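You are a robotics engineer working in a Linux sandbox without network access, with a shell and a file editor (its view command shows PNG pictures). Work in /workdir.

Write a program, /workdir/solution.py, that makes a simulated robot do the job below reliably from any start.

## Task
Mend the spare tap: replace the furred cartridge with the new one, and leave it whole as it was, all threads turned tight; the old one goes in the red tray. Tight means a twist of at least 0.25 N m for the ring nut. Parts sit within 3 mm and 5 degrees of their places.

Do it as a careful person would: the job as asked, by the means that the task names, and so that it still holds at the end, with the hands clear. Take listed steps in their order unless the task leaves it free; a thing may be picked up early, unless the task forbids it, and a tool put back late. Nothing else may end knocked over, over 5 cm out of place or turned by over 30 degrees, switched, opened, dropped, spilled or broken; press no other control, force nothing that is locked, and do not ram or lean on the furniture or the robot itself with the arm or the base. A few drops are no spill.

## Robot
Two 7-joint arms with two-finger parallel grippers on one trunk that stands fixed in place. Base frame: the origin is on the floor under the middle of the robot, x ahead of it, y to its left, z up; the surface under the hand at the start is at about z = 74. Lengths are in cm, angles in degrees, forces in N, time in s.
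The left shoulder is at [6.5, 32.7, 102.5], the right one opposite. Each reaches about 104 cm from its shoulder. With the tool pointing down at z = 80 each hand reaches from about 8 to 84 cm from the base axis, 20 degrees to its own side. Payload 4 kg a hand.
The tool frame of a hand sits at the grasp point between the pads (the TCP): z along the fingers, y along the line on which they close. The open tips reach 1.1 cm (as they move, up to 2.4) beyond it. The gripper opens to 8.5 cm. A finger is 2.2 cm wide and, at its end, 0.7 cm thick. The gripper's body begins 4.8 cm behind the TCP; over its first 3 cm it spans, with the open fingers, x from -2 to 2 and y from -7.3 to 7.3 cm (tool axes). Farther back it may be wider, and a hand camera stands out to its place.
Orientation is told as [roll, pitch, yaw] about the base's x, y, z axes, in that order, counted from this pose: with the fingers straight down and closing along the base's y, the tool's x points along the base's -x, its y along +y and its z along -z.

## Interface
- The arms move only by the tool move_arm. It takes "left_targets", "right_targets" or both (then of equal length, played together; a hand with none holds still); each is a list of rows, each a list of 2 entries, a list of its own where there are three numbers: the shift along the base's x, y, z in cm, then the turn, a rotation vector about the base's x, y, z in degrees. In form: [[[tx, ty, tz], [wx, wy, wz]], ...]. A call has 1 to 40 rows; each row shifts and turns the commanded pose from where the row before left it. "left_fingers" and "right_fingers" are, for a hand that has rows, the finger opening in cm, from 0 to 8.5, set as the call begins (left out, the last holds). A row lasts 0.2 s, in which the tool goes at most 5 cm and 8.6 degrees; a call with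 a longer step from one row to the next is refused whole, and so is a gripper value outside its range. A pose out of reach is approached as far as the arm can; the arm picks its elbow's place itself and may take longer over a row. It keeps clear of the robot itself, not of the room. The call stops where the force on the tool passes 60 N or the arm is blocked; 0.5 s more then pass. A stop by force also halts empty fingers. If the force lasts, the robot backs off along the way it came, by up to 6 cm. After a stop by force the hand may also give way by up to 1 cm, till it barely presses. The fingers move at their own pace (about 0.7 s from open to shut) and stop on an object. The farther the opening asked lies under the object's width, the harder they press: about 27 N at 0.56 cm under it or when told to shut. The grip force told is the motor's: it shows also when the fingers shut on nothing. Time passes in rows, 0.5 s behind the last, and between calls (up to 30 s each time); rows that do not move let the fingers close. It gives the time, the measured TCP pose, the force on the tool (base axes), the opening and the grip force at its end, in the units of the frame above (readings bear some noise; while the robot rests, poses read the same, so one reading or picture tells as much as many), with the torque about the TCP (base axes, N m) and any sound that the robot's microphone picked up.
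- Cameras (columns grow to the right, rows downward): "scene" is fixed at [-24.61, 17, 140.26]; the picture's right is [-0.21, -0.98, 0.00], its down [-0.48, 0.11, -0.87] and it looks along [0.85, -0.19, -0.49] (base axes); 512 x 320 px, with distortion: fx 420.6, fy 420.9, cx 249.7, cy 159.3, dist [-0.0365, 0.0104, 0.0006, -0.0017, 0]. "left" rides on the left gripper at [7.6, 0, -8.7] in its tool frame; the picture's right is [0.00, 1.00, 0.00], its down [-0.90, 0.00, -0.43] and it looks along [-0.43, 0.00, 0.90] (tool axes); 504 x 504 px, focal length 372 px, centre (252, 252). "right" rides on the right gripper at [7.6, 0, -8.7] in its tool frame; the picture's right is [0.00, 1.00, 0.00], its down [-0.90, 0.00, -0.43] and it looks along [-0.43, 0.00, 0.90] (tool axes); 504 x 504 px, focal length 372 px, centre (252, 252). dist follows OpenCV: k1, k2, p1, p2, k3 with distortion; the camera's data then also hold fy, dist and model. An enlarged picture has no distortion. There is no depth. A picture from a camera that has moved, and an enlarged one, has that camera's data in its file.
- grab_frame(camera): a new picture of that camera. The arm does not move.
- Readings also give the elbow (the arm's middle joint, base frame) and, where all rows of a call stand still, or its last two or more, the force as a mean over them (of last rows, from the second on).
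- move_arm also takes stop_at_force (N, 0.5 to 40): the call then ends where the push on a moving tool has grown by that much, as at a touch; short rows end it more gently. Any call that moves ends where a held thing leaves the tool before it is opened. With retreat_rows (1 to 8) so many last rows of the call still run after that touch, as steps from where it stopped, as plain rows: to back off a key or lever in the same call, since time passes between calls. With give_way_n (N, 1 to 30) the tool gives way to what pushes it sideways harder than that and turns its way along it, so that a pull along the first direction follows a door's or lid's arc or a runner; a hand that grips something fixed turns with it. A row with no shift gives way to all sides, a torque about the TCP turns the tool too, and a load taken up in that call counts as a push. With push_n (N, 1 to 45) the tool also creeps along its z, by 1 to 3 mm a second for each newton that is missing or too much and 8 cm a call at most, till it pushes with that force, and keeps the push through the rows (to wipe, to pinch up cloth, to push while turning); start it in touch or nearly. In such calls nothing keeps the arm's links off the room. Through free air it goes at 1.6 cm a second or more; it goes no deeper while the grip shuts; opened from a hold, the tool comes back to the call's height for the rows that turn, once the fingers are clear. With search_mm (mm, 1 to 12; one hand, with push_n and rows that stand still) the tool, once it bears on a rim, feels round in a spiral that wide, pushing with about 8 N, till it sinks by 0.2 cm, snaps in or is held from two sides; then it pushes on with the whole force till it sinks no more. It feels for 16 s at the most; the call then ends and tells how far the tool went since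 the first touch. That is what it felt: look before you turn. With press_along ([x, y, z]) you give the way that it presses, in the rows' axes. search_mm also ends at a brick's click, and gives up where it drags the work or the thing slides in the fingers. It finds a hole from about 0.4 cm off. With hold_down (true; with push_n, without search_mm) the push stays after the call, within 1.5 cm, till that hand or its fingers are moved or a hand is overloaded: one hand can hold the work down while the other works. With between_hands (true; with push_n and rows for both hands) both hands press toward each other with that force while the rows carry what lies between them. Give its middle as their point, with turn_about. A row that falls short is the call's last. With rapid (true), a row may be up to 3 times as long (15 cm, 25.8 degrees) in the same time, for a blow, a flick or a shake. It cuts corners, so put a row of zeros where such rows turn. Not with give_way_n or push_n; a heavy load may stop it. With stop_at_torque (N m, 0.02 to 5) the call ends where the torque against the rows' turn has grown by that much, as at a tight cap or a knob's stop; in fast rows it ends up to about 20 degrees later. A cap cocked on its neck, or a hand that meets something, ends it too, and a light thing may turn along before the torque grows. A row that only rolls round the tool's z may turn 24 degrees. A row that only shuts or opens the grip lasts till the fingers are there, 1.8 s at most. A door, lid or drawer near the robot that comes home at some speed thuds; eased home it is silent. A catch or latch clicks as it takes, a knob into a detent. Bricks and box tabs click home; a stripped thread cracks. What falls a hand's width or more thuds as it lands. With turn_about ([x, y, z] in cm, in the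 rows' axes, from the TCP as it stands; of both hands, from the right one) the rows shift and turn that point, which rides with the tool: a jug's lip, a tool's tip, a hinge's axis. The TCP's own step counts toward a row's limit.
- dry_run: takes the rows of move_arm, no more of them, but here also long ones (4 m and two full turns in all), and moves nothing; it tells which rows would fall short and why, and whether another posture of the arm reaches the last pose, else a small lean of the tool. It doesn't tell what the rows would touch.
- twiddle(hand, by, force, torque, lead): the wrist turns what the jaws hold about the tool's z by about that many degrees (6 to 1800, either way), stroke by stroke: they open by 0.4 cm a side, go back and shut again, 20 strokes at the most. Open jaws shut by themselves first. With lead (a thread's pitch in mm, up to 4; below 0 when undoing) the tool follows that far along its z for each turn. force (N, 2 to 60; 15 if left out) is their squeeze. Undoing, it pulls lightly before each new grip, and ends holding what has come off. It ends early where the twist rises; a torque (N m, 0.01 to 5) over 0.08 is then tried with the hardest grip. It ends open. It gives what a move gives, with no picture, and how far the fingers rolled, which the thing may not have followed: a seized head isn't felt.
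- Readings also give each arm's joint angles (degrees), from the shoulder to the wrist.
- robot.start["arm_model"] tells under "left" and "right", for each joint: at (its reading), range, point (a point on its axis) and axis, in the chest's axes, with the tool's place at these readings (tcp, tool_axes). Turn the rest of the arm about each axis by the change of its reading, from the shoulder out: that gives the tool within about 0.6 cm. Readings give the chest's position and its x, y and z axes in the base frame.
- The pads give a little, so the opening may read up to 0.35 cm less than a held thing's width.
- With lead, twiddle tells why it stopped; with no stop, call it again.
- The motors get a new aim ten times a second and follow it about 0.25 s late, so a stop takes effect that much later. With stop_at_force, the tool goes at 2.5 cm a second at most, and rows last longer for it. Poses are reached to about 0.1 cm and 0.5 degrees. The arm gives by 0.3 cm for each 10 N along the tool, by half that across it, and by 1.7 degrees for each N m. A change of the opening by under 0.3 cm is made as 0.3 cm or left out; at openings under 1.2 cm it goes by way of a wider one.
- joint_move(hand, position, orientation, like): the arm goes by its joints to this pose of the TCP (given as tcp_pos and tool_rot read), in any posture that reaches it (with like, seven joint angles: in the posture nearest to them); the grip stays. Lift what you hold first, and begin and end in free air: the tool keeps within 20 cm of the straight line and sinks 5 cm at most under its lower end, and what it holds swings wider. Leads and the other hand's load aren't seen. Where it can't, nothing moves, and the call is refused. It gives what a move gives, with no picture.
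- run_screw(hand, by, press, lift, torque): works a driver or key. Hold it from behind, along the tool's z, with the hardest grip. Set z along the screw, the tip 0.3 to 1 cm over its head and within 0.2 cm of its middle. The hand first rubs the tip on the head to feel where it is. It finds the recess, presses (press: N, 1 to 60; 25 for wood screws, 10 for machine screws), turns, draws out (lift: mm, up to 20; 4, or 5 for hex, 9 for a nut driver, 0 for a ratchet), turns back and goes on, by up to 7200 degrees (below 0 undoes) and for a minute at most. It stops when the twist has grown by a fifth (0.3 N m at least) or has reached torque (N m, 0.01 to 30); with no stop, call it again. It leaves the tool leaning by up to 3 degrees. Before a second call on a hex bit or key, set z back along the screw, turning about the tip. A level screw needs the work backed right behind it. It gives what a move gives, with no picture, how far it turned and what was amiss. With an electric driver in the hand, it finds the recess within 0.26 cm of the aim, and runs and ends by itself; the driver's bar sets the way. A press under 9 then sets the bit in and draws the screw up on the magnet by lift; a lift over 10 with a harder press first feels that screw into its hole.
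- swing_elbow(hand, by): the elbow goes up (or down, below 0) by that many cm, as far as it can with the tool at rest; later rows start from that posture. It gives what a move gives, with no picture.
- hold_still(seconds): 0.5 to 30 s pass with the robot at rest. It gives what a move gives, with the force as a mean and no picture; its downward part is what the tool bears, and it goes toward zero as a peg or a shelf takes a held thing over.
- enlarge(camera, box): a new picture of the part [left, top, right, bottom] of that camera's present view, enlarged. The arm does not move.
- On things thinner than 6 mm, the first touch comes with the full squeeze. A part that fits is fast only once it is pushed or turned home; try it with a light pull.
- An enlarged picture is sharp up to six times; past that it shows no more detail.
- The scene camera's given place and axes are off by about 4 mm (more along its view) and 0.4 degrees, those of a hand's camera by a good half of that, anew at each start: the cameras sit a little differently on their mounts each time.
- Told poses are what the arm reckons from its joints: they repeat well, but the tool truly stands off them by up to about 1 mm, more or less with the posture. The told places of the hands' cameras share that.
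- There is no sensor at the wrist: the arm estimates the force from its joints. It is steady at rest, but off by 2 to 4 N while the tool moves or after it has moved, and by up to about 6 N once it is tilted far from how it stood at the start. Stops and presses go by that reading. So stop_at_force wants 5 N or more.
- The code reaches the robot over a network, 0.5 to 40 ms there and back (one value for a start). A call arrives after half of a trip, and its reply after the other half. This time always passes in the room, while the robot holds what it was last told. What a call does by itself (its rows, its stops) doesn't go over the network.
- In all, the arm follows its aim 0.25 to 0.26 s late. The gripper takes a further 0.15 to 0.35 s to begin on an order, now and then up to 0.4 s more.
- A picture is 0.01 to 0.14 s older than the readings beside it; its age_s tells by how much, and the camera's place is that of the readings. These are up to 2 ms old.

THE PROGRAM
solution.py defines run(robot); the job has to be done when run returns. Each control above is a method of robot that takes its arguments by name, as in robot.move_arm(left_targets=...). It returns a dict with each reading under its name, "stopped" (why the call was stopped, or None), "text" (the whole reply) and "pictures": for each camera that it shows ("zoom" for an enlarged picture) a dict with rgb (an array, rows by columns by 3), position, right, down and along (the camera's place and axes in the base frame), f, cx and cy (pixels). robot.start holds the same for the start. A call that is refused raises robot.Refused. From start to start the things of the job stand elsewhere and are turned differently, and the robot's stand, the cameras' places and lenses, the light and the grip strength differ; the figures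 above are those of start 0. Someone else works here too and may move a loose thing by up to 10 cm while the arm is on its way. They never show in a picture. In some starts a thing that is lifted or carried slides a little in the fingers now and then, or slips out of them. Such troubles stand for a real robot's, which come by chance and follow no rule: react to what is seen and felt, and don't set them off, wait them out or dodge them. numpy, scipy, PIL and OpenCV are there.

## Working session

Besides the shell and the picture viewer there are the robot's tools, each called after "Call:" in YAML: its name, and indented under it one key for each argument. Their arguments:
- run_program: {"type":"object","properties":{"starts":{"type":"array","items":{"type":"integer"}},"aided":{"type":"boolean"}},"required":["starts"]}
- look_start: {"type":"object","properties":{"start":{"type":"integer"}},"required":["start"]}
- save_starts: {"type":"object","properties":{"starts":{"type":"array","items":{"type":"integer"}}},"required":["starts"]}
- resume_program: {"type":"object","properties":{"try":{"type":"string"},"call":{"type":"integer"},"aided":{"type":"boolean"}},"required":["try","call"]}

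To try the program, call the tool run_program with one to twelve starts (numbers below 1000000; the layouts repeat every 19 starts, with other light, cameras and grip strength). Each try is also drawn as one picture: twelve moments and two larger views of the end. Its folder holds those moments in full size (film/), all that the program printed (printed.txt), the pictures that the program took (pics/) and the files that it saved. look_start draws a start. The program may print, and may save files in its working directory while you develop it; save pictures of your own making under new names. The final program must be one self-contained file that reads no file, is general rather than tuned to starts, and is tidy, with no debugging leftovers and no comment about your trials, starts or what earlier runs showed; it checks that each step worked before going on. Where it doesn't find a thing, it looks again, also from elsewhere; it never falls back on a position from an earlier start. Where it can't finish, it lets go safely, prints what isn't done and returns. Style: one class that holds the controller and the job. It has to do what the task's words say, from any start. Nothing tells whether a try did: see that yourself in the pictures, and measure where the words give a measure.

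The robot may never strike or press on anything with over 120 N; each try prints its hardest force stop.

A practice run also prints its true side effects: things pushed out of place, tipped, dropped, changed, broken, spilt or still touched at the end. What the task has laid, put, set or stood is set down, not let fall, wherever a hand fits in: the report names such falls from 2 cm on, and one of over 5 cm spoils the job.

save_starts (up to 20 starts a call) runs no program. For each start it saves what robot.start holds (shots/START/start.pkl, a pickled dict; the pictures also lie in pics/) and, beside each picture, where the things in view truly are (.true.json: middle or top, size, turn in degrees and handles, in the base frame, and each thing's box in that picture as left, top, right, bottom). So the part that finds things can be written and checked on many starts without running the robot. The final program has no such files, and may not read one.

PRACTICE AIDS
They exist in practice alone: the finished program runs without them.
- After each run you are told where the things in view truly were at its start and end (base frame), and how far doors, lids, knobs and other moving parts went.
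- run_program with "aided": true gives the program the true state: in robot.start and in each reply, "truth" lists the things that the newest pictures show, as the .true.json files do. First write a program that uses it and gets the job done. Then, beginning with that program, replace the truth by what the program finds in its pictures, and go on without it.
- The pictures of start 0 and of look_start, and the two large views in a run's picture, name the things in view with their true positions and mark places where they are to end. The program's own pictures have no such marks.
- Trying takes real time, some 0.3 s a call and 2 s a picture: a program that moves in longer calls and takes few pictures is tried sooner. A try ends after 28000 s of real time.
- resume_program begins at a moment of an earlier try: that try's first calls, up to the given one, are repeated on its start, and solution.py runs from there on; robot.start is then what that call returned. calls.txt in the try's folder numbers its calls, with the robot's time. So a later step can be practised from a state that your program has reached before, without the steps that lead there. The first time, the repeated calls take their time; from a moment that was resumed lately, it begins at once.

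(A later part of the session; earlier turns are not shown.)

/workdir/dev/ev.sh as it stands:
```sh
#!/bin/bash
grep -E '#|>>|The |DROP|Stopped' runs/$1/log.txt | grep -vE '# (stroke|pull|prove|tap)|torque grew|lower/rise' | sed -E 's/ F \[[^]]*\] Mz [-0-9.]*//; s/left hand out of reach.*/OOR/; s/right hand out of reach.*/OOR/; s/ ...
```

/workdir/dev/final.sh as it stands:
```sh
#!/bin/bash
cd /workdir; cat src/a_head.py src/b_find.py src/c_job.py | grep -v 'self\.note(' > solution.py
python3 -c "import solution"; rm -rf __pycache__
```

Call:
run_program:
  starts: [136,137,138,139,140,141,142,143,144,145,146,147]
  aided: true

```text
start 136: the program ran to its end; ended at 532 s after 299 calls; force stops 0; side effects: none; picture: runs/047_start136/film.png
truly, at the start (base frame, cm): new cartridge middle [46.2, 8.7, 77.4], turned -157.0 degrees; ring nut middle [51.0, 0.1, 83.3], turned -45.0 degrees; tap lever middle [48.5, -2.4, 87.4], turned -45.0 degrees; red tray top [69.4, 4.3, 74.4], turned -45.0 degrees; blue caramel jar middle [65.8, -19.7, 76.2], turned -45.0 degrees
truly, at the end (base frame, cm): ring nut middle [51.0, 0.1, 83.3], turned 88.0 degrees; tap lever middle [48.5, -2.4, 87.4], turned -44.0 degrees; furred cartridge middle [69.4, 4.1, 77.8], turned -49.0 degrees; red tray top [69.4, 4.3, 74.4], turned -45.0 degrees
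truly, parts that move: brown carton left wall turns from 90 (shut) to 0 (open) degrees: 2 at the start, 2 to 2 on the way, 2 at the end; brown carton left bottom flap turns from 90 (shut) to 0 (open) degrees: 0 at the start, 0 to 0 on the way, 0 at the end; brown carton left top flap turns from 90 (shut) to 0 (open) degrees: 0 at the start, 0 to 0 on the way, 0 at the end; brown carton front bottom flap turns from 90 (shut) to 0 (open) degrees: 0 at the start, 0 to 0 on the way, 0 at the end; brown carton front top flap turns from 90 (shut) to 0 (open) degrees: 0 at the start, 0 to 0 on the way, 0 at the end; brown carton back wall turns from 90 (shut) to 0 (open) degrees: 178 at the start, 178 to 178 on the way, 178 at the end; brown carton back top flap turns from 90 (shut) to 0 (open) degrees: 0 at the start, 0 to 0 on the way, 0 at the end
 The tap is mended. left looks 35 cpu 29 grip 34.3 Ez 117.41 Ey 0.2 42.91  inserts 3 twists 0.08 0.01 -0.03 0.3 0.06 0.7 0.67

start 137: the program ran to its end; ended at 530 s after 291 calls; force stops 0; side effects: none; picture: runs/047_start137/film.png
truly, at the start (base frame, cm): new cartridge middle [48.8, -8.4, 77.4], turned -16.0 degrees; ring nut middle [41.0, 1.1, 83.3], turned 0.0 degrees; tap lever middle [41.0, -2.4, 87.4], turned 0.0 degrees; red tray top [50.1, 8.3, 74.4], turned 122.0 degrees; mixer tap leaflet middle [49.3, 35.5, 87.3], turned 2.0 degrees; red tray middle [50.1, 8.3, 75.1], turned 122.0 degrees
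truly, at the end (base frame, cm): ring nut middle [41.0, 1.1, 83.3], turned 73.0 degrees; tap lever middle [41.0, -2.4, 87.4], turned 0.0 degrees; furred cartridge middle [50.1, 8.3, 77.8], turned 18.0 degrees; red tray top [50.1, 8.3, 74.4], turned 122.0 degrees; striped tea towel middle [-1.0, 49.8, 100.8], its own corners [[15.8, 50.8, 88.7], [-15.7, 50.5, 87.4], [-17.0, 49.2, 89.9], [13.9, 48.7, 88.7]], 6% lying open; mixer tap leaflet middle [49.3, 35.5, 87.3], turned 2.0 degrees
truly, parts that move: brown carton left wall turns from 90 (shut) to 0 (open) degrees: 2 at the start, 2 to 2 on the way, 2 at the end; brown carton left bottom flap turns from 90 (shut) to 0 (open) degrees: 0 at the start, 0 to 0 on the way, 0 at the end; brown carton left top flap turns from 90 (shut) to 0 (open) degrees: 0 at the start, 0 to 0 on the way, 0 at the end; brown carton front bottom flap turns from 90 (shut) to 0 (open) degrees: 0 at the start, 0 to 0 on the way, 0 at the end; brown carton front top flap turns from 90 (shut) to 0 (open) degrees: 0 at the start, 0 to 0 on the way, 0 at the end; brown carton back bottom flap turns from 90 (shut) to 0 (open) degrees: 0 at the start, 0 to 0 on the way, 0 at the end; brown carton back wall turns from 90 (shut) to 0 (open) degrees: 178 at the start, 178 to 178 on the way, 178 at the end; brown carton back top flap turns from 90 (shut) to 0 (open) degrees: 0 at the start, 0 to 0 on the way, 0 at the end
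 The tap is mended. left looks 35 cpu 31 grip 30.5 Ez 122.49 Ey -3.68 33.09  inserts 3 twists 0.09 0.13 0.09 0.0 0.11 0.41 0.4

start 138: the program ran to its end; ended at 585 s after 317 calls; force stops 0; side effects: none; picture: runs/047_start138/film.png
truly, at the start (base frame, cm): new cartridge middle [53.4, -8.0, 77.4], turned -31.0 degrees; ring nut middle [43.9, 0.1, 83.3], turned -45.0 degrees; tap lever middle [41.4, -2.4, 87.4], turned -45.0 degrees; red tray top [62.3, 4.3, 74.4], turned -45.0 degrees; blue caramel jar middle [58.8, -19.7, 76.2], turned -45.0 degrees; mixer tap leaflet middle [73.8, 18.8, 87.3], turned -43.0 degrees
truly, at the end (base frame, cm): ring nut middle [43.9, 0.1, 83.3], turned 80.0 degrees; tap lever middle [41.4, -2.4, 87.4], turned -45.0 degrees; furred cartridge middle [62.5, 4.3, 77.8], turned 175.0 degrees; red tray top [62.3, 4.3, 74.4], turned -45.0 degrees
truly, parts that move: brown carton left wall turns from 90 (shut) to 0 (open) degrees: 2 at the start, 2 to 2 on the way, 2 at the end; brown carton left bottom flap turns from 90 (shut) to 0 (open) degrees: 0 at the start, 0 to 0 on the way, 0 at the end; brown carton left top flap turns from 90 (shut) to 0 (open) degrees: 0 at the start, 0 to 0 on the way, 0 at the end; brown carton front bottom flap turns from 90 (shut) to 0 (open) degrees: 0 at the start, 0 to 0 on the way, 0 at the end; brown carton front top flap turns from 90 (shut) to 0 (open) degrees: 0 at the start, 0 to 0 on the way, 0 at the end; brown carton back bottom flap turns from 90 (shut) to 0 (open) degrees: 0 at the start, 0 to 0 on the way, 0 at the end; brown carton back wall turns from 90 (shut) to 0 (open) degrees: 178 at the start, 178 to 178 on the way, 178 at the end
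 The ring nut: slip. The ring nut: it is no longer where it was seen. The tap is mended. left looks 42 cpu 45 grip 23.4 Ez 120.5 Ey -3.9 36.1  inserts 3 twists 0.26 0.15 0.18 0.01 0.03 0.58 0.45

start 139: the program ran to its end; ended at 571 s after 322 calls; force stops 0; side effects: none; picture: runs/047_start139/film.png
truly, at the start (base frame, cm): new cartridge middle [59.5, 3.6, 77.4], turned -47.0 degrees; ring nut middle [51.0, -7.0, 83.3], turned -45.0 degrees; tap lever middle [48.5, -9.5, 87.4], turned -45.0 degrees; red tray top [63.1, -10.0, 74.4], turned 169.0 degrees; blue caramel jar middle [65.8, -26.8, 76.2], turned -45.0 degrees; red tray middle [63.1, -10.0, 75.1], turned 169.0 degrees
truly, at the end (base frame, cm): new cartridge middle [51.0, -6.9, 83.8], turned -42.0 degrees; ring nut middle [51.0, -7.0, 83.3], turned 29.0 degrees; tap lever middle [48.5, -9.5, 87.4], turned -44.0 degrees; furred cartridge middle [63.1, -10.1, 77.8], turned -42.0 degrees; red tray top [63.1, -10.0, 74.4], turned 169.0 degrees; striped tea towel middle [55.7, 57.1, 100.8], its own corners [[68.3, 45.9, 88.7], [45.9, 68.1, 87.4], [44.0, 68.0, 89.9], [65.5, 45.8, 88.7]], 6% lying open
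truly, parts that move: brown carton left wall turns from 90 (shut) to 0 (open) degrees: 2 at the start, 2 to 2 on the way, 2 at the end; brown carton left bottom flap turns from 90 (shut) to 0 (open) degrees: 0 at the start, 0 to 0 on the way, 0 at the end; brown carton left top flap turns from 90 (shut) to 0 (open) degrees: 0 at the start, 0 to 0 on the way, 0 at the end; brown carton front top flap turns from 90 (shut) to 0 (open) degrees: 0 at the start, 0 to 0 on the way, 0 at the end; brown carton front bottom flap turns from 90 (shut) to 0 (open) degrees: 0 at the start, 0 to 0 on the way, 0 at the end; brown carton back top flap turns from 90 (shut) to 0 (open) degrees: 0 at the start, 0 to 0 on the way, 0 at the end
 The ring nut: it is no longer where it was seen. The tap is mended. right looks 38 cpu 29 grip 31.2 Ez 114.79 Ey -35.9 -1.88  inserts 3 twists 0.27 0.0 0.07 0.12 0.13 0.53 0.33 0.73 0.72

start 140: the program ran to its end; ended at 535 s after 297 calls; force stops 0; side effects: none; picture: runs/047_start140/film.png
truly, at the start (base frame, cm): new cartridge middle [44.5, 3.3, 77.4], turned 16.0 degrees; ring nut middle [43.9, -7.0, 83.3], turned -45.0 degrees; tap lever middle [41.4, -9.5, 87.4], turned -45.0 degrees; red tray top [33.0, -7.0, 74.4], turned -165.0 degrees; blue caramel jar middle [58.8, -26.8, 76.2], turned -45.0 degrees; red jam jar middle [65.8, -19.7, 76.2], turned -45.0 degrees; brown carton left bottom flap middle [66.3, -39.0, 74.8], turned to 0.0 degrees (shut 90.0, open 0.0); red tray middle [33.0, -7.0, 75.1], turned -165.0 degrees; brown carton front bottom flap middle [68.2, -41.4, 74.2], turned to 0.0 degrees (shut 90.0, open 0.0); brown carton left wall middle [72.5, -32.8, 74.8], turned to 2.0 degrees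 (shut 90.0, open 0.0)
truly, at the end (base frame, cm): new cartridge middle [43.9, -7.1, 83.8], turned -4.0 degrees; ring nut middle [43.9, -7.0, 83.3], turned 118.0 degrees; tap lever middle [41.5, -9.5, 87.4], turned -45.0 degrees; furred cartridge middle [33.1, -7.2, 77.8], turned -51.0 degrees; red tray top [33.0, -7.0, 74.4], turned -165.0 degrees
truly, parts that move: brown carton left bottom flap turns from 90 (shut) to 0 (open) degrees: 0 at the start, 0 to 0 on the way, 0 at the end; brown carton front bottom flap turns from 90 (shut) to 0 (open) degrees: 0 at the start, 0 to 0 on the way, 0 at the end; brown carton left wall turns from 90 (shut) to 0 (open) degrees: 2 at the start, 2 to 2 on the way, 2 at the end; brown carton left top flap turns from 90 (shut) to 0 (open) degrees: 0 at the start, 0 to 0 on the way, 0 at the end; brown carton front top flap turns from 90 (shut) to 0 (open) degrees: 0 at the start, 0 to 0 on the way, 0 at the end
 The tap is mended. right looks 35 cpu 32 grip 26.5 Ez 123.6 Ey -40.19 2.29  inserts 3 twists 0.12 0.03 0.05 0.06 0.21 0.38 0.4

start 141: the program ran to its end; ended at 536 s after 305 calls; force stops 0; side effects: none; picture: runs/047_start141/film.png
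truly, at the start (base frame, cm): new cartridge middle [42.0, -9.2, 77.4], turned -30.0 degrees; ring nut middle [43.9, 0.1, 83.3], turned -45.0 degrees; tap lever middle [41.4, -2.4, 87.4], turned -45.0 degrees; red tray top [62.3, 4.3, 74.4], turned -45.0 degrees; red tray middle [62.3, 4.3, 75.1], turned -45.0 degrees; mixer tap leaflet middle [75.6, 21.6, 87.3], turned -47.0 degrees
truly, at the end (base frame, cm): ring nut middle [43.9, 0.1, 83.3], turned 76.0 degrees; tap lever middle [41.4, -2.4, 87.4], turned -45.0 degrees; furred cartridge middle [62.2, 3.9, 77.8], turned -49.0 degrees; red tray top [62.3, 4.3, 74.4], turned -45.0 degrees; striped tea towel middle [48.7, 64.2, 100.8], its own corners [[61.2, 53.0, 88.7], [38.8, 75.1, 87.4], [36.9, 75.1, 89.9], [58.5, 52.8, 88.7]], 6% lying open
truly, parts that move: brown carton left wall turns from 90 (shut) to 0 (open) degrees: 2 at the start, 2 to 2 on the way, 2 at the end; brown carton left bottom flap turns from 90 (shut) to 0 (open) degrees: 0 at the start, 0 to 0 on the way, 0 at the end; brown carton left top flap turns from 90 (shut) to 0 (open) degrees: 0 at the start, 0 to 0 on the way, 0 at the end; brown carton front bottom flap turns from 90 (shut) to 0 (open) degrees: 0 at the start, 0 to 0 on the way, 0 at the end; brown carton front top flap turns from 90 (shut) to 0 (open) degrees: 0 at the start, 0 to 0 on the way, 0 at the end; brown carton back wall turns from 90 (shut) to 0 (open) degrees: 178 at the start, 178 to 178 on the way, 178 at the end; brown carton back bottom flap turns from 90 (shut) to 0 (open) degrees: 0 at the start, 0 to 0 on the way, 0 at the end
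 The tap is mended. left looks 35 cpu 21 grip 45.3 Ez 119.4 Ey -2.7 41.2  inserts 3 twists 0.4 0.05 0.23 0.31 0.12 0.06 1.08 0.88

start 142: the program ran to its end; ended at 526 s after 298 calls; force stops 0; side effects: none; picture: runs/047_start142/film.png
truly, at the start (base frame, cm): new cartridge middle [60.3, -3.7, 77.4], turned 85.0 degrees; ring nut middle [46.0, -3.9, 83.3], turned 0.0 degrees; tap lever middle [46.0, -7.4, 87.4], turned 0.0 degrees; red tray top [43.3, 4.8, 74.4], turned -176.0 degrees; red tray middle [43.3, 4.8, 75.1], turned -176.0 degrees; mixer tap leaflet middle [53.7, 24.8, 87.3], turned -8.0 degrees; blue caramel jar middle [70.5, -7.4, 76.2], turned 0.0 degrees
truly, at the end (base frame, cm): new cartridge middle [46.0, -3.9, 83.8], turned 80.0 degrees; ring nut middle [46.0, -3.9, 83.3], turned 131.0 degrees; tap lever middle [46.0, -7.4, 87.4], turned 0.0 degrees; red tray top [43.4, 4.8, 74.4], turned -176.0 degrees; mixer tap leaflet middle [53.7, 24.8, 87.3], turned -8.0 degrees
truly, parts that move: brown carton left wall turns from 90 (shut) to 0 (open) degrees: 2 at the start, 2 to 2 on the way, 2 at the end; brown carton left bottom flap turns from 90 (shut) to 0 (open) degrees: 0 at the start, 0 to 0 on the way, 0 at the end; brown carton left top flap turns from 90 (shut) to 0 (open) degrees: 0 at the start, 0 to 0 on the way, 0 at the end; brown carton front bottom flap turns from 90 (shut) to 0 (open) degrees: 0 at the start, 0 to 0 on the way, 0 at the end; brown carton front top flap turns from 90 (shut) to 0 (open) degrees: 0 at the start, 0 to 0 on the way, 0 at the end; brown carton back bottom flap turns from 90 (shut) to 0 (open) degrees: 0 at the start, 0 to 0 on the way, 0 at the end; brown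 carton back wall turns from 90 (shut) to 0 (open) degrees: 178 at the start, 178 to 178 on the way, 178 at the end
 The tap is mended. right looks 35 cpu 24 grip 31.2 Ez 119.99 Ey -37.31 0.09  inserts 3 twists 0.11 0.3 0.06 -0.03 0.19 0.67 0.43

start 143: the program ran to its end; ended at 545 s after 306 calls; force stops 0; side effects: none; picture: runs/047_start143/film.png
truly, at the start (base frame, cm): new cartridge middle [56.0, -12.9, 77.4], turned 113.0 degrees; ring nut middle [46.0, -3.9, 83.3], turned 0.0 degrees; tap lever middle [46.0, -7.4, 87.4], turned 0.0 degrees; red tray top [56.0, 12.1, 74.4], turned 0.0 degrees; mixer tap leaflet middle [53.5, 31.5, 87.3], turned 0.0 degrees
truly, at the end (base frame, cm): ring nut middle [46.0, -3.9, 83.3], turned 151.0 degrees; tap lever middle [46.0, -7.4, 87.4], turned 0.0 degrees; furred cartridge middle [56.0, 12.2, 77.8], turned 5.0 degrees; red tray top [56.0, 12.1, 74.4], turned 0.0 degrees; mixer tap leaflet middle [53.5, 31.5, 87.3], turned 0.0 degrees
truly, parts that move: brown carton left wall turns from 90 (shut) to 0 (open) degrees: 2 at the start, 2 to 2 on the way, 2 at the end; brown carton left bottom flap turns from 90 (shut) to 0 (open) degrees: 0 at the start, 0 to 0 on the way, 0 at the end; brown carton left top flap turns from 90 (shut) to 0 (open) degrees: 0 at the start, 0 to 0 on the way, 0 at the end; brown carton front bottom flap turns from 90 (shut) to 0 (open) degrees: 0 at the start, 0 to 0 on the way, 0 at the end; brown carton front top flap turns from 90 (shut) to 0 (open) degrees: 0 at the start, 0 to 0 on the way, 0 at the end; brown carton back wall turns from 90 (shut) to 0 (open) degrees: 178 at the start, 178 to 178 on the way, 178 at the end; brown carton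 back top flap turns from 90 (shut) to 0 (open) degrees: 0 at the start, 0 to 0 on the way, 0 at the end; brown carton back bottom flap turns from 90 (shut) to 0 (open) degrees: 0 at the start, 0 to 0 on the way, 0 at the end
 The new cartridge: it is no longer where it was seen. The tap is mended. left looks 38 cpu 34 grip 32.4 Ez 121.0 Ey -3.02 31.19  inserts 3 twists 0.05 0.15 0.06 0.17 0.16 0.75 0.55

start 144: the program ran to its end; ended at 890 s after 460 calls; force stops 0; side effects: none; picture: runs/047_start144/film.png
truly, at the start (base frame, cm): new cartridge middle [41.6, -17.2, 77.4], turned -113.0 degrees; ring nut middle [43.9, -7.0, 83.3], turned -45.0 degrees; tap lever middle [41.4, -9.5, 87.4], turned -45.0 degrees; red tray top [55.7, -7.5, 74.4], turned 81.0 degrees; mixer tap leaflet middle [74.2, 11.3, 87.3], turned -44.0 degrees; red tray middle [55.7, -7.5, 75.1], turned 81.0 degrees
truly, at the end (base frame, cm): new cartridge middle [44.0, -7.0, 83.8], turned -115.0 degrees; ring nut middle [43.9, -7.0, 83.3], turned 51.0 degrees; tap lever middle [41.5, -9.6, 87.4], turned -43.0 degrees; furred cartridge middle [55.7, -8.0, 77.8], turned -59.0 degrees; red tray top [55.5, -8.5, 74.4], turned 72.0 degrees; striped tea towel middle [48.7, 57.1, 100.8], its own corners [[61.2, 45.9, 88.7], [38.8, 68.1, 87.4], [36.9, 68.0, 89.9], [58.5, 45.8, 88.7]], 6% lying open
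truly, parts that move: brown carton left wall turns from 90 (shut) to 0 (open) degrees: 2 at the start, 2 to 2 on the way, 2 at the end; brown carton left bottom flap turns from 90 (shut) to 0 (open) degrees: 0 at the start, 0 to 0 on the way, 0 at the end; brown carton left top flap turns from 90 (shut) to 0 (open) degrees: 0 at the start, 0 to 0 on the way, 0 at the end; brown carton front top flap turns from 90 (shut) to 0 (open) degrees: 0 at the start, 0 to 0 on the way, 0 at the end; brown carton front bottom flap turns from 90 (shut) to 0 (open) degrees: 0 at the start, 0 to 0 on the way, 0 at the end; brown carton back top flap turns from 90 (shut) to 0 (open) degrees: 0 at the start, 0 to 0 on the way, 0 at the end
 The ring nut: it is no longer where it was seen. The lever: slip. The lever: slip. The lever: it is no longer where it was seen. The tap is mended. right looks 63 cpu 152 grip 35.5 Ez 106.89 Ey -41.8 2.62  inserts 3 twists 0.13 0.16 0.04 0.08 0.26 0.7 0.48

start 145: the program ran to its end; ended at 527 s after 297 calls; force stops 0; side effects: none; picture: runs/047_start145/film.png
truly, at the start (base frame, cm): new cartridge middle [62.0, 14.1, 77.4], turned 159.0 degrees; ring nut middle [47.4, 3.6, 83.3], turned -45.0 degrees; tap lever middle [45.0, 1.1, 87.4], turned -45.0 degrees; red tray top [60.0, 0.1, 74.4], turned -150.0 degrees; blue caramel jar middle [62.3, -16.2, 76.2], turned -45.0 degrees; red tray middle [60.0, 0.1, 75.1], turned -150.0 degrees; red jam jar middle [69.4, -9.1, 76.2], turned -45.0 degrees
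truly, at the end (base frame, cm): ring nut middle [47.4, 3.6, 83.3], turned 72.0 degrees; tap lever middle [45.0, 1.1, 87.4], turned -43.0 degrees; furred cartridge middle [59.7, -0.1, 77.8], turned -49.0 degrees; red tray top [60.0, 0.1, 74.4], turned -150.0 degrees
truly, parts that move: brown carton left wall turns from 90 (shut) to 0 (open) degrees: 2 at the start, 2 to 2 on the way, 2 at the end; brown carton left bottom flap turns from 90 (shut) to 0 (open) degrees: 0 at the start, 0 to 0 on the way, 0 at the end; brown carton left top flap turns from 90 (shut) to 0 (open) degrees: 0 at the start, 0 to 0 on the way, 0 at the end; brown carton front bottom flap turns from 90 (shut) to 0 (open) degrees: 0 at the start, 0 to 0 on the way, 0 at the end; brown carton front top flap turns from 90 (shut) to 0 (open) degrees: 0 at the start, 0 to 0 on the way, 0 at the end; brown carton back bottom flap turns from 90 (shut) to 0 (open) degrees: 0 at the start, 0 to 0 on the way, 0 at the end
 The tap is mended. left looks 35 cpu 28 grip 39.4 Ez 121.9 Ey -2.09 37.6  inserts 3 twists 0.09 0.08 0.06 -0.02 0.03 0.81 0.76

start 146: the program ran to its end; ended at 543 s after 302 calls; force stops 0; side effects: none; picture: runs/047_start146/film.png
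truly, at the start (base frame, cm): new cartridge middle [33.8, -6.6, 77.4], turned -63.0 degrees; ring nut middle [43.9, -7.0, 83.3], turned -45.0 degrees; tap lever middle [41.4, -9.5, 87.4], turned -45.0 degrees; red tray top [56.4, -8.9, 74.4], turned -3.0 degrees; blue caramel jar middle [58.8, -26.8, 76.2], turned -45.0 degrees; red tray middle [56.4, -8.9, 75.1], turned -3.0 degrees; mixer tap leaflet middle [75.4, 12.4, 87.3], turned -40.0 degrees; red jam jar middle [65.8, -19.7, 76.2], turned -45.0 degrees
truly, at the end (base frame, cm): new cartridge middle [43.9, -7.0, 83.8], turned -63.0 degrees; ring nut middle [43.9, -7.0, 83.3], turned 57.0 degrees; tap lever middle [41.4, -9.5, 87.4], turned -45.0 degrees; furred cartridge middle [56.5, -9.0, 77.8], turned -49.0 degrees; red tray top [56.4, -8.9, 74.4], turned -4.0 degrees; striped tea towel middle [48.7, 57.2, 100.8], its own corners [[61.2, 45.9, 88.7], [38.8, 68.1, 87.4], [36.9, 68.0, 89.9], [58.5, 45.8, 88.7]], 6% lying open
truly, parts that move: brown carton left wall turns from 90 (shut) to 0 (open) degrees: 2 at the start, 2 to 2 on the way, 2 at the end; brown carton left bottom flap turns from 90 (shut) to 0 (open) degrees: 0 at the start, 0 to 0 on the way, 0 at the end; brown carton left top flap turns from 90 (shut) to 0 (open) degrees: 0 at the start, 0 to 0 on the way, 0 at the end; brown carton front top flap turns from 90 (shut) to 0 (open) degrees: 0 at the start, 0 to 0 on the way, 0 at the end; brown carton front bottom flap turns from 90 (shut) to 0 (open) degrees: 0 at the start, 0 to 0 on the way, 0 at the end; brown carton back wall turns from 90 (shut) to 0 (open) degrees: 178 at the start, 178 to 178 on the way, 178 at the end; brown carton back top flap turns from 90 (shut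) to 0 (open) degrees: 0 at the start, 0 to 0 on the way, 0 at the end
 The tap is mended. right looks 35 cpu 30 grip 31.5 Ez 124.7 Ey -38.9 -0.41  inserts 3 twists 0.19 0.09 0.07 0.15 -0.01 0.81 0.67

start 147: the program ran to its end; ended at 540 s after 303 calls; force stops 0; side effects: none; picture: runs/047_start147/film.png
truly, at the start (base frame, cm): new cartridge middle [60.4, 8.5, 77.4], turned -79.0 degrees; ring nut middle [46.0, -3.9, 83.3], turned 0.0 degrees; tap lever middle [46.0, -7.4, 87.4], turned 0.0 degrees; red tray top [46.7, 5.9, 74.4], turned -15.0 degrees; mixer tap leaflet middle [53.3, 24.5, 87.3], turned 2.0 degrees; red tray middle [46.7, 5.9, 75.1], turned -15.0 degrees; red jam jar middle [70.5, 2.6, 76.2], turned 0.0 degrees
truly, at the end (base frame, cm): ring nut middle [46.0, -3.9, 83.3], turned 114.0 degrees; tap lever middle [46.0, -7.4, 87.4], turned 1.0 degrees; furred cartridge middle [46.7, 5.8, 77.8], turned 29.0 degrees; red tray top [46.7, 5.9, 74.4], turned -15.0 degrees; striped tea towel middle [4.0, 44.8, 100.8], its own corners [[20.8, 45.8, 88.7], [-10.7, 45.6, 87.4], [-12.0, 44.2, 89.9], [19.0, 43.7, 88.7]], 6% lying open; mixer tap leaflet middle [53.3, 24.5, 87.3], turned 2.0 degrees
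truly, parts that move: brown carton left wall turns from 90 (shut) to 0 (open) degrees: 2 at the start, 2 to 2 on the way, 2 at the end; brown carton left bottom flap turns from 90 (shut) to 0 (open) degrees: 0 at the start, 0 to 0 on the way, 0 at the end; brown carton left top flap turns from 90 (shut) to 0 (open) degrees: 0 at the start, 0 to 0 on the way, 0 at the end; brown carton front bottom flap turns from 90 (shut) to 0 (open) degrees: 0 at the start, 0 to 0 on the way, 0 at the end; brown carton front top flap turns from 90 (shut) to 0 (open) degrees: 0 at the start, 0 to 0 on the way, 0 at the end; brown carton back wall turns from 90 (shut) to 0 (open) degrees: 178 at the start, 178 to 178 on the way, 178 at the end; brown carton back top flap turns from 90 (shut) to 0 (open) degrees: 0 at the start, 0 to 0 on the way, 0 at the end
 The tap is mended. left looks 35 cpu 30 grip 34.3 Ez 121.08 Ey -2.88 32.69  inserts 3 twists 0.07 0.38 0.07 0.01 0.11 0.05 0.71 0.66
```

```bash
cd /workdir && for s in 140 137 141; do echo == $s; grep -E '# (prove|stroke)' runs/047_start$s/log.txt | tail -16 | tr '\n' ';' | sed 's/ # //g'; echo; done; grep -n 'resistance/stroke\|screw_tight/stroke\|resistance/let_go' runs/047_start140/log.txt | tail -9 | cut -c1-210; echo; bash dev/ev.sh 047_start144 | sed -n '/insert ring nut/,$p' | cut -c1-135
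```

```text
== 140
 stroke -185.44 -185.77 nut 83.4 -168.0; stroke -8.0 -7.95 nut 83.4 -177.0; stroke -8.0 -7.94 nut 83.4 175.0; stroke -8.0 -7.94 nut 83.3 167.0; prove 0.21 -0.01 0.21 0.07; stroke 210.18 210.18 nut 83.3 166.0; stroke -185.37 -54.22 nut 83.3 119.0; stroke -8.0 -7.97 nut 83.3 119.0; stroke -8.0 -7.97 nut 83.3 119.0; stroke -8.0 -7.97 nut 83.3 119.0; prove 0.38 0.33 0.09 0.38; stroke 78.68 78.68 nut 83.3 119.0; stroke -8.0 -7.98 nut 83.3 119.0; stroke -8.0 -7.98 nut 83.3 118.0; stroke -8.0 -7.98 nut 83.3 118.0; prove 0.4 0.21 0.4 0.25;
== 137
 stroke -185.96 -185.64 nut 83.4 150.0; stroke -8.0 -8.0 nut 83.4 142.0; stroke -8.0 -8.0 nut 83.4 134.0; stroke -8.0 -8.01 nut 83.4 127.0; prove 0.11 0.08 0.11 0.03; stroke 209.84 209.84 nut 83.4 127.0; stroke -186.09 -67.57 nut 83.3 74.0; stroke -8.0 -7.99 nut 83.3 74.0; stroke -8.0 -7.99 nut 83.3 74.0; stroke -8.0 -7.99 nut 83.3 74.0; prove 0.41 0.41 0.07 0.31; stroke 91.41 91.41 nut 83.3 74.0; stroke -8.0 -8.0 nut 83.3 74.0; stroke -8.0 -8.0 nut 83.3 74.0; stroke -8.0 -8.0 nut 83.3 73.0; prove 0.4 0.4 0.2 0.33;
== 141
 stroke -185.98 -186.16 nut 83.3 131.0; stroke -8.0 -8.0 nut 83.3 124.0; stroke -8.0 -8.0 nut 83.3 116.0; stroke -8.0 -8.0 nut 83.3 109.0; prove 0.06 -0.09 -0.1 0.06; stroke 210.09 210.09 nut 83.3 109.0; stroke -186.21 -22.7 nut 83.3 87.0; stroke -8.0 -8.0 nut 83.3 83.0; stroke -8.0 -8.0 nut 83.3 82.0; stroke -8.0 -8.0 nut 83.3 77.0; prove 1.08 0.59 0.65 1.08; stroke 46.49 46.49 nut 83.3 77.0; stroke -8.0 -8.0 nut 83.3 76.0; stroke -8.0 -8.0 nut 83.3 76.0; stroke -8.0 -8.0 nut 83.3 76.0; prove 0.88 0.72 0.64 0.88;
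312:238  438.9 resistance/stroke        r [43.89, -7.0, 84.57] [0.6, 0.4, 117.8] F [-6.3, -7.7, 2.4] Mz 0.1 g 4.99 J [-20, 49, -78] E [22, -14, 136] 
314:239  440.7 resistance/stroke        r [43.9, -6.99, 84.56] [0.7, 0.4, 109.9] F [-6.2, -7.9, 0.0] Mz -0.04 g 4.99 J [-23, 50, -84] E [21, -13, 136] 
325:247  455.1 screw_tight/stroke       r [43.92, -6.84, 84.55] [-0.3, -0.2, -95.2] F [-0.4, 1.3, -0.6] Mz -0.08 g 4.99 J [14, 48, 38] E [29, -24, 137] >> stopped in row 11 (right hand): the torque grew by the 
327:248  456.8 resistance/stroke        r [43.92, -6.91, 84.57] [-0.2, -0.1, -101.8] F [1.0, 0.2, -1.0] Mz 0.32 g 5.09 J [12, 47, 33] E [28, -24, 137] 
329:249  458.6 resistance/stroke        r [43.95, -6.88, 84.57] [-0.2, -0.1, -110.4] F [1.0, 0.5, -1.3] Mz 0.08 g 5.09 J [10, 47, 26] E [28, -23, 137] 
331:250  460.3 resistance/stroke        r [43.97, -6.89, 84.58] [0.0, -0.3, -118.0] F [3.2, 1.4, -1.8] Mz 0.37 g 4.99 J [9, 47, 20] E [28, -23, 137] 
342:258  471.5 resistance/stroke        r [43.9, -7.03, 84.52] [-0.2, 0.1, -48.2] F [0.7, 0.3, 0.0] Mz 0.07 g 5.04 J [11, 47, 88] E [28, -23, 137] 
344:259  473.2 resistance/stroke        r [43.93, -7.06, 84.51] [-0.2, 0.2, -55.7] F [0.3, -0.4, -0.2] Mz 0.26 g 5.09 J [9, 46, 82] E [28, -23, 137] 
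346:260  474.9 resistance/stroke        r [43.9, -7.05, 84.5] [-0.3, -0.2, -63.8] F [0.5, -1.0, -0.3] Mz 0.11 g 5.09 J [8, 46, 75] E [27, -22, 137] 

 # insert ring nut 0.12
198 336.8 regrip_nut/raise_elbow r [43.92, -6.88, 84.94] [-0.3, 0.1, -40.6] g 7.07 J [15, 48, 92] E [29, -25, 137] >> OOR
261 479.4 regrip_nut/raise_elbow r [43.9, -6.96, 84.61] [0.0, -0.1, -39.9] g 7.07 J [11, 46, 96] E [28, -23, 137] >> OOR
 # find ring nut v31 at [44. -7. 81.6] tilt 0 err [ 0.09 -0.01 -0.01] c 0.59 s 0.71 v 1.00
 # find lever v32 at [53.6 4.6 74. ] tilt 0 err [0.04 0.09 0.05] eyaw -0.9 c 0.89 s 0.62 v 1.00
 # find lever v33 at [53.6 4.6 74. ] tilt 0 err [-0.08 0. 0.05] eyaw 0.3 c 0.69 s 0.60 v 1.00
 # find lever v34 at [53.6 4.6 74. ] tilt 0 err [-0.08 0.03 0.05] eyaw 0.3 c 0.57 s 0.64 v 0.98
280 514.0 travel/rise r [53.5, 4.58, 93.1] [-0.1, 0.1, 150.6] g 2.6 J [-18, 77, -57] E [27, -10, 131] >> stopped in row 5 (right hand):
The lever: it slipped out of the fingers.
 # find lever v35 at [62.6 3.5 77. ] tilt 173 err [-0.06 0.02 0.07] eyaw -179.2 ttilt 173 c 0.93 s 0.56 v 1.00
 # find lever v36 at [62.6 3.6 77. ] tilt 173 err [-0.05 0.08 0.07] eyaw -178.3 ttilt 173 c 0.75 s 0.65 v 1.00
 # find lever v37 at [62.5 3.4 77. ] tilt 173 err [-0.07 -0.06 0.07] eyaw -180.0 ttilt 173 c 0.99 s 0.57 v 0.89
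 # find lever v38 at [62.6 3.3 77. ] tilt 173 err [-0.02 -0.07 0.07] eyaw 179.8 ttilt 173 c 0.99 s 0.56 v 0.91
299 566.5 travel/rise r [62.21, 2.28, 89.68] [-8.9, 40.6, -115.2] g 0.0 J [-38, 37, 80] E [36, -31, 132] >> stopped in row 4 (right han
The lever: it slipped out of the fingers.
 # find lever v39 at [60.4 5.1 77. ] tilt 173 err [ 0.08 -0.02 0.07] eyaw -179.3 ttilt 173 c 0.89 s 0.65 v 1.00
 # find lever v40 at [60.4 4.9 77. ] tilt 173 err [ 0.07 -0.13 0.07] eyaw -179.6 ttilt 173 c 0.93 s 0.67 v 0.97
 # find lever v41 at [60.4 5. 77. ] tilt 173 err [ 0.06 -0.07 0.07] eyaw -179.2 ttilt 173 c 0.93 s 0.67 v 0.96
 # grip lever v43 at [55.4 2.7 80.2] tilt 173 err [ 0.06 -0.05 0.11] eyaw 179.5 ttilt 173 [0.66] in tool [ 0.17 -0. 1.05]
 # setdown 0.11
 # find lever v44 at [55.4 2.9 77. ] tilt 173 err [0.08 0.06 0.07] eyaw -178.7 ttilt 173 c 0.92 s 0.59 v 1.00
 # find lever v45 at [55.5 2.6 77. ] tilt 173 err [ 0.3 -0.37 0.07] eyaw -176.2 ttilt 173 c 0.39 s 0.63 v 0.99
 # find lever v46 at [55.8 3.2 77. ] tilt 173 err [0.63 0.21 0.07] eyaw -175.8 ttilt 173 c 0.11 s 0.53 v 0.99
The lever: it is no longer where it was seen.
 # find lever v47 at [55.4 2.8 77. ] tilt 173 err [0.04 0.09 0.07] eyaw 179.4 ttilt 173 c 0.91 s 0.65 v 1.00
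 # find lever v48 at [55.2 3. 77. ] tilt 173 err [-0.17 0.33 0.07] eyaw 178.2 ttilt 173 c 0.22 s 0.59 v 1.00
 # find lever v49 at [55.1 3.1 77. ] tilt 173 err [-0.25 0.44 0.07] eyaw 177.7 ttilt 173 c 0.04 s 0.58 v 1.00
 # grip lever v51 at [66.8 -7. 79.3] tilt 90 err [-0.05 0.05 -0.34] eyaw -87.2 ttilt 89 [0.54] in tool [-0.34 0.03 1.29]
 # setdown -0.28
 # find lever v52 at [67. -7. 76.1] tilt 90 err [-0.08 0.09 0.01] eyaw -89.5 ttilt 90 c 0.60 s 0.52 v 1.00
 # find lever v53 at [66.9 -6.9 76.1] tilt 90 err [-0.08 0.18 0.01] eyaw -88.6 ttilt 90 c 0.32 s 0.62 v 0.98
 # find lever v54 at [66.9 -6.8 76.1] tilt 90 err [-0.1 0.27 0.01] eyaw -88.5 ttilt 90 c 0.29 s 0.57 v 0.92
 # grip lever v56 at [68.8 -6.9 78.2] tilt 28 err [-0.05 -0.05 -0.06] eyaw 0.9 ttilt 28 [0.63] in tool [-0.3 -0.02 1.64]
 # setdown 0.18
 # find lever v57 at [69.4 -6.6 74. ] tilt 0 err [ 0.05 -0.05 0.05] eyaw 0.2 c 0.82 s 0.62 v 1.00
 # find lever v58 at [69.4 -6.5 74. ] tilt 0 err [0.11 0.01 0.05] eyaw -0.4 c 0.70 s 0.65 v 1.00
 # find lever v59 at [69.4 -6.5 74. ] tilt 0 err [ 0.11 -0.05 0.05] eyaw -0.6 c 0.63 s 0.66 v 0.98
 # grip lever v60 at [44. -7. 88.] tilt 1 err [-0.03 0.1 0.03] eyaw -1.5 [0.7] in tool [ 0.17 -0.01 2.52]
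 # insert lever -0.03
450 876.0 fit_lever/rise r [43.82, -6.96, 90.64] [-0.1, 0.0, -135.2] g 0.0 J [-15, 57, 24] E [20, -17, 139] >> heard: snap | stopped in
 # find lever v61 at [43.9 -7. 85.3] tilt 0 err [ 0.01 0.08 -0.05] eyaw 0.2 c 0.59 s 0.71 v 1.00
 # find old cartridge v62 at [55.7 -8.1 74.4] tilt 0 err [ 0.02 -0.05 0. ] c 0.96 s 0.64 v 1.00
 # find tray v63 at [55.6 -8.3 74. ] tilt 0 err [ 0.07 0.2 -0. ] c 0.70 s 0.66 v 0.83
The tap is mended.
```

```bash
cd /workdir && bash dev/final.sh && cp solution.py tmp/solution_048.py && md5sum solution.py && grep -c "note\|truth" solution.py; diff tmp/solution_045.py solution.py
```

```text
fb77a9bbccae63a6b52d3bd2fc7bfecf  solution.py
0
804,806c804,807
<         """The area on the plan that the largest patch of bare table spans."""
<         _, patches = cv2.connectedComponents(self.once_bare.astype(np.uint8))
<         return covered(PLAN, [GRID[patches == np.bincount(patches[self.once_bare]).argmax()]])
---
>         """The area on the plan that the largest patch of bare table spans, leaving out thin streaks."""
>         broad = depth_in(self.once_bare) > 4
>         _, patches = cv2.connectedComponents(broad.astype(np.uint8))
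>         return grown(covered(PLAN, [GRID[patches == np.bincount(patches[broad]).argmax()]]), 4)
875,876c876,877
<         if easy and name == "lever":
<             plain_costs += self.brink_costs(spots)
---
>         if easy:
>             plain_costs += self.brink_costs(name, spots)
880c881
<             cost = (plain_costs + 0.4 * np.maximum(4.0 - known, 0) ** 2
---
>             cost = (plain_costs + np.interp(known, (-2, 0, 1.5, 2.5, 4), (40, 20, 7, 1.5, 0))
888,889c889,890
<     def brink_costs(self, poses):
<         """The cost of too little table behind the lever, in these poses and on the turn to them.
---
>     def brink_costs(self, name, poses):
>         """The cost of having too little table round these poses to catch the part, should it fall.
891c892
<         A falling lever lands on its handle and springs backward.
---
>         The lever needs most room behind it, as it lands on its handle and tends to spring backward.
893,894c894,895
<         handles = poses[:, :3, 0]
<         landings = poses[:, None, :3, 3] - np.array([[8], [14], [20]]) * handles[:, None]
---
>         handles = poses[:, :3, 0] * (name == "lever")
>         landings = poses[:, None, :3, 3] - np.array([[0], [8]]) * handles[:, None]
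896c897,898
<         return 0.3 * np.maximum(11 - inland, 0).sum(1) + 8 * np.maximum(0.2 - handles @ self.tap[:3, 0], 0)
---
>         turning = 8 * np.maximum(0.2 - handles @ self.tap[:3, 0], 0) * (name == "lever")
>         return 0.04 * (np.maximum(18 - inland, 0) ** 2).sum(1) + turning
```

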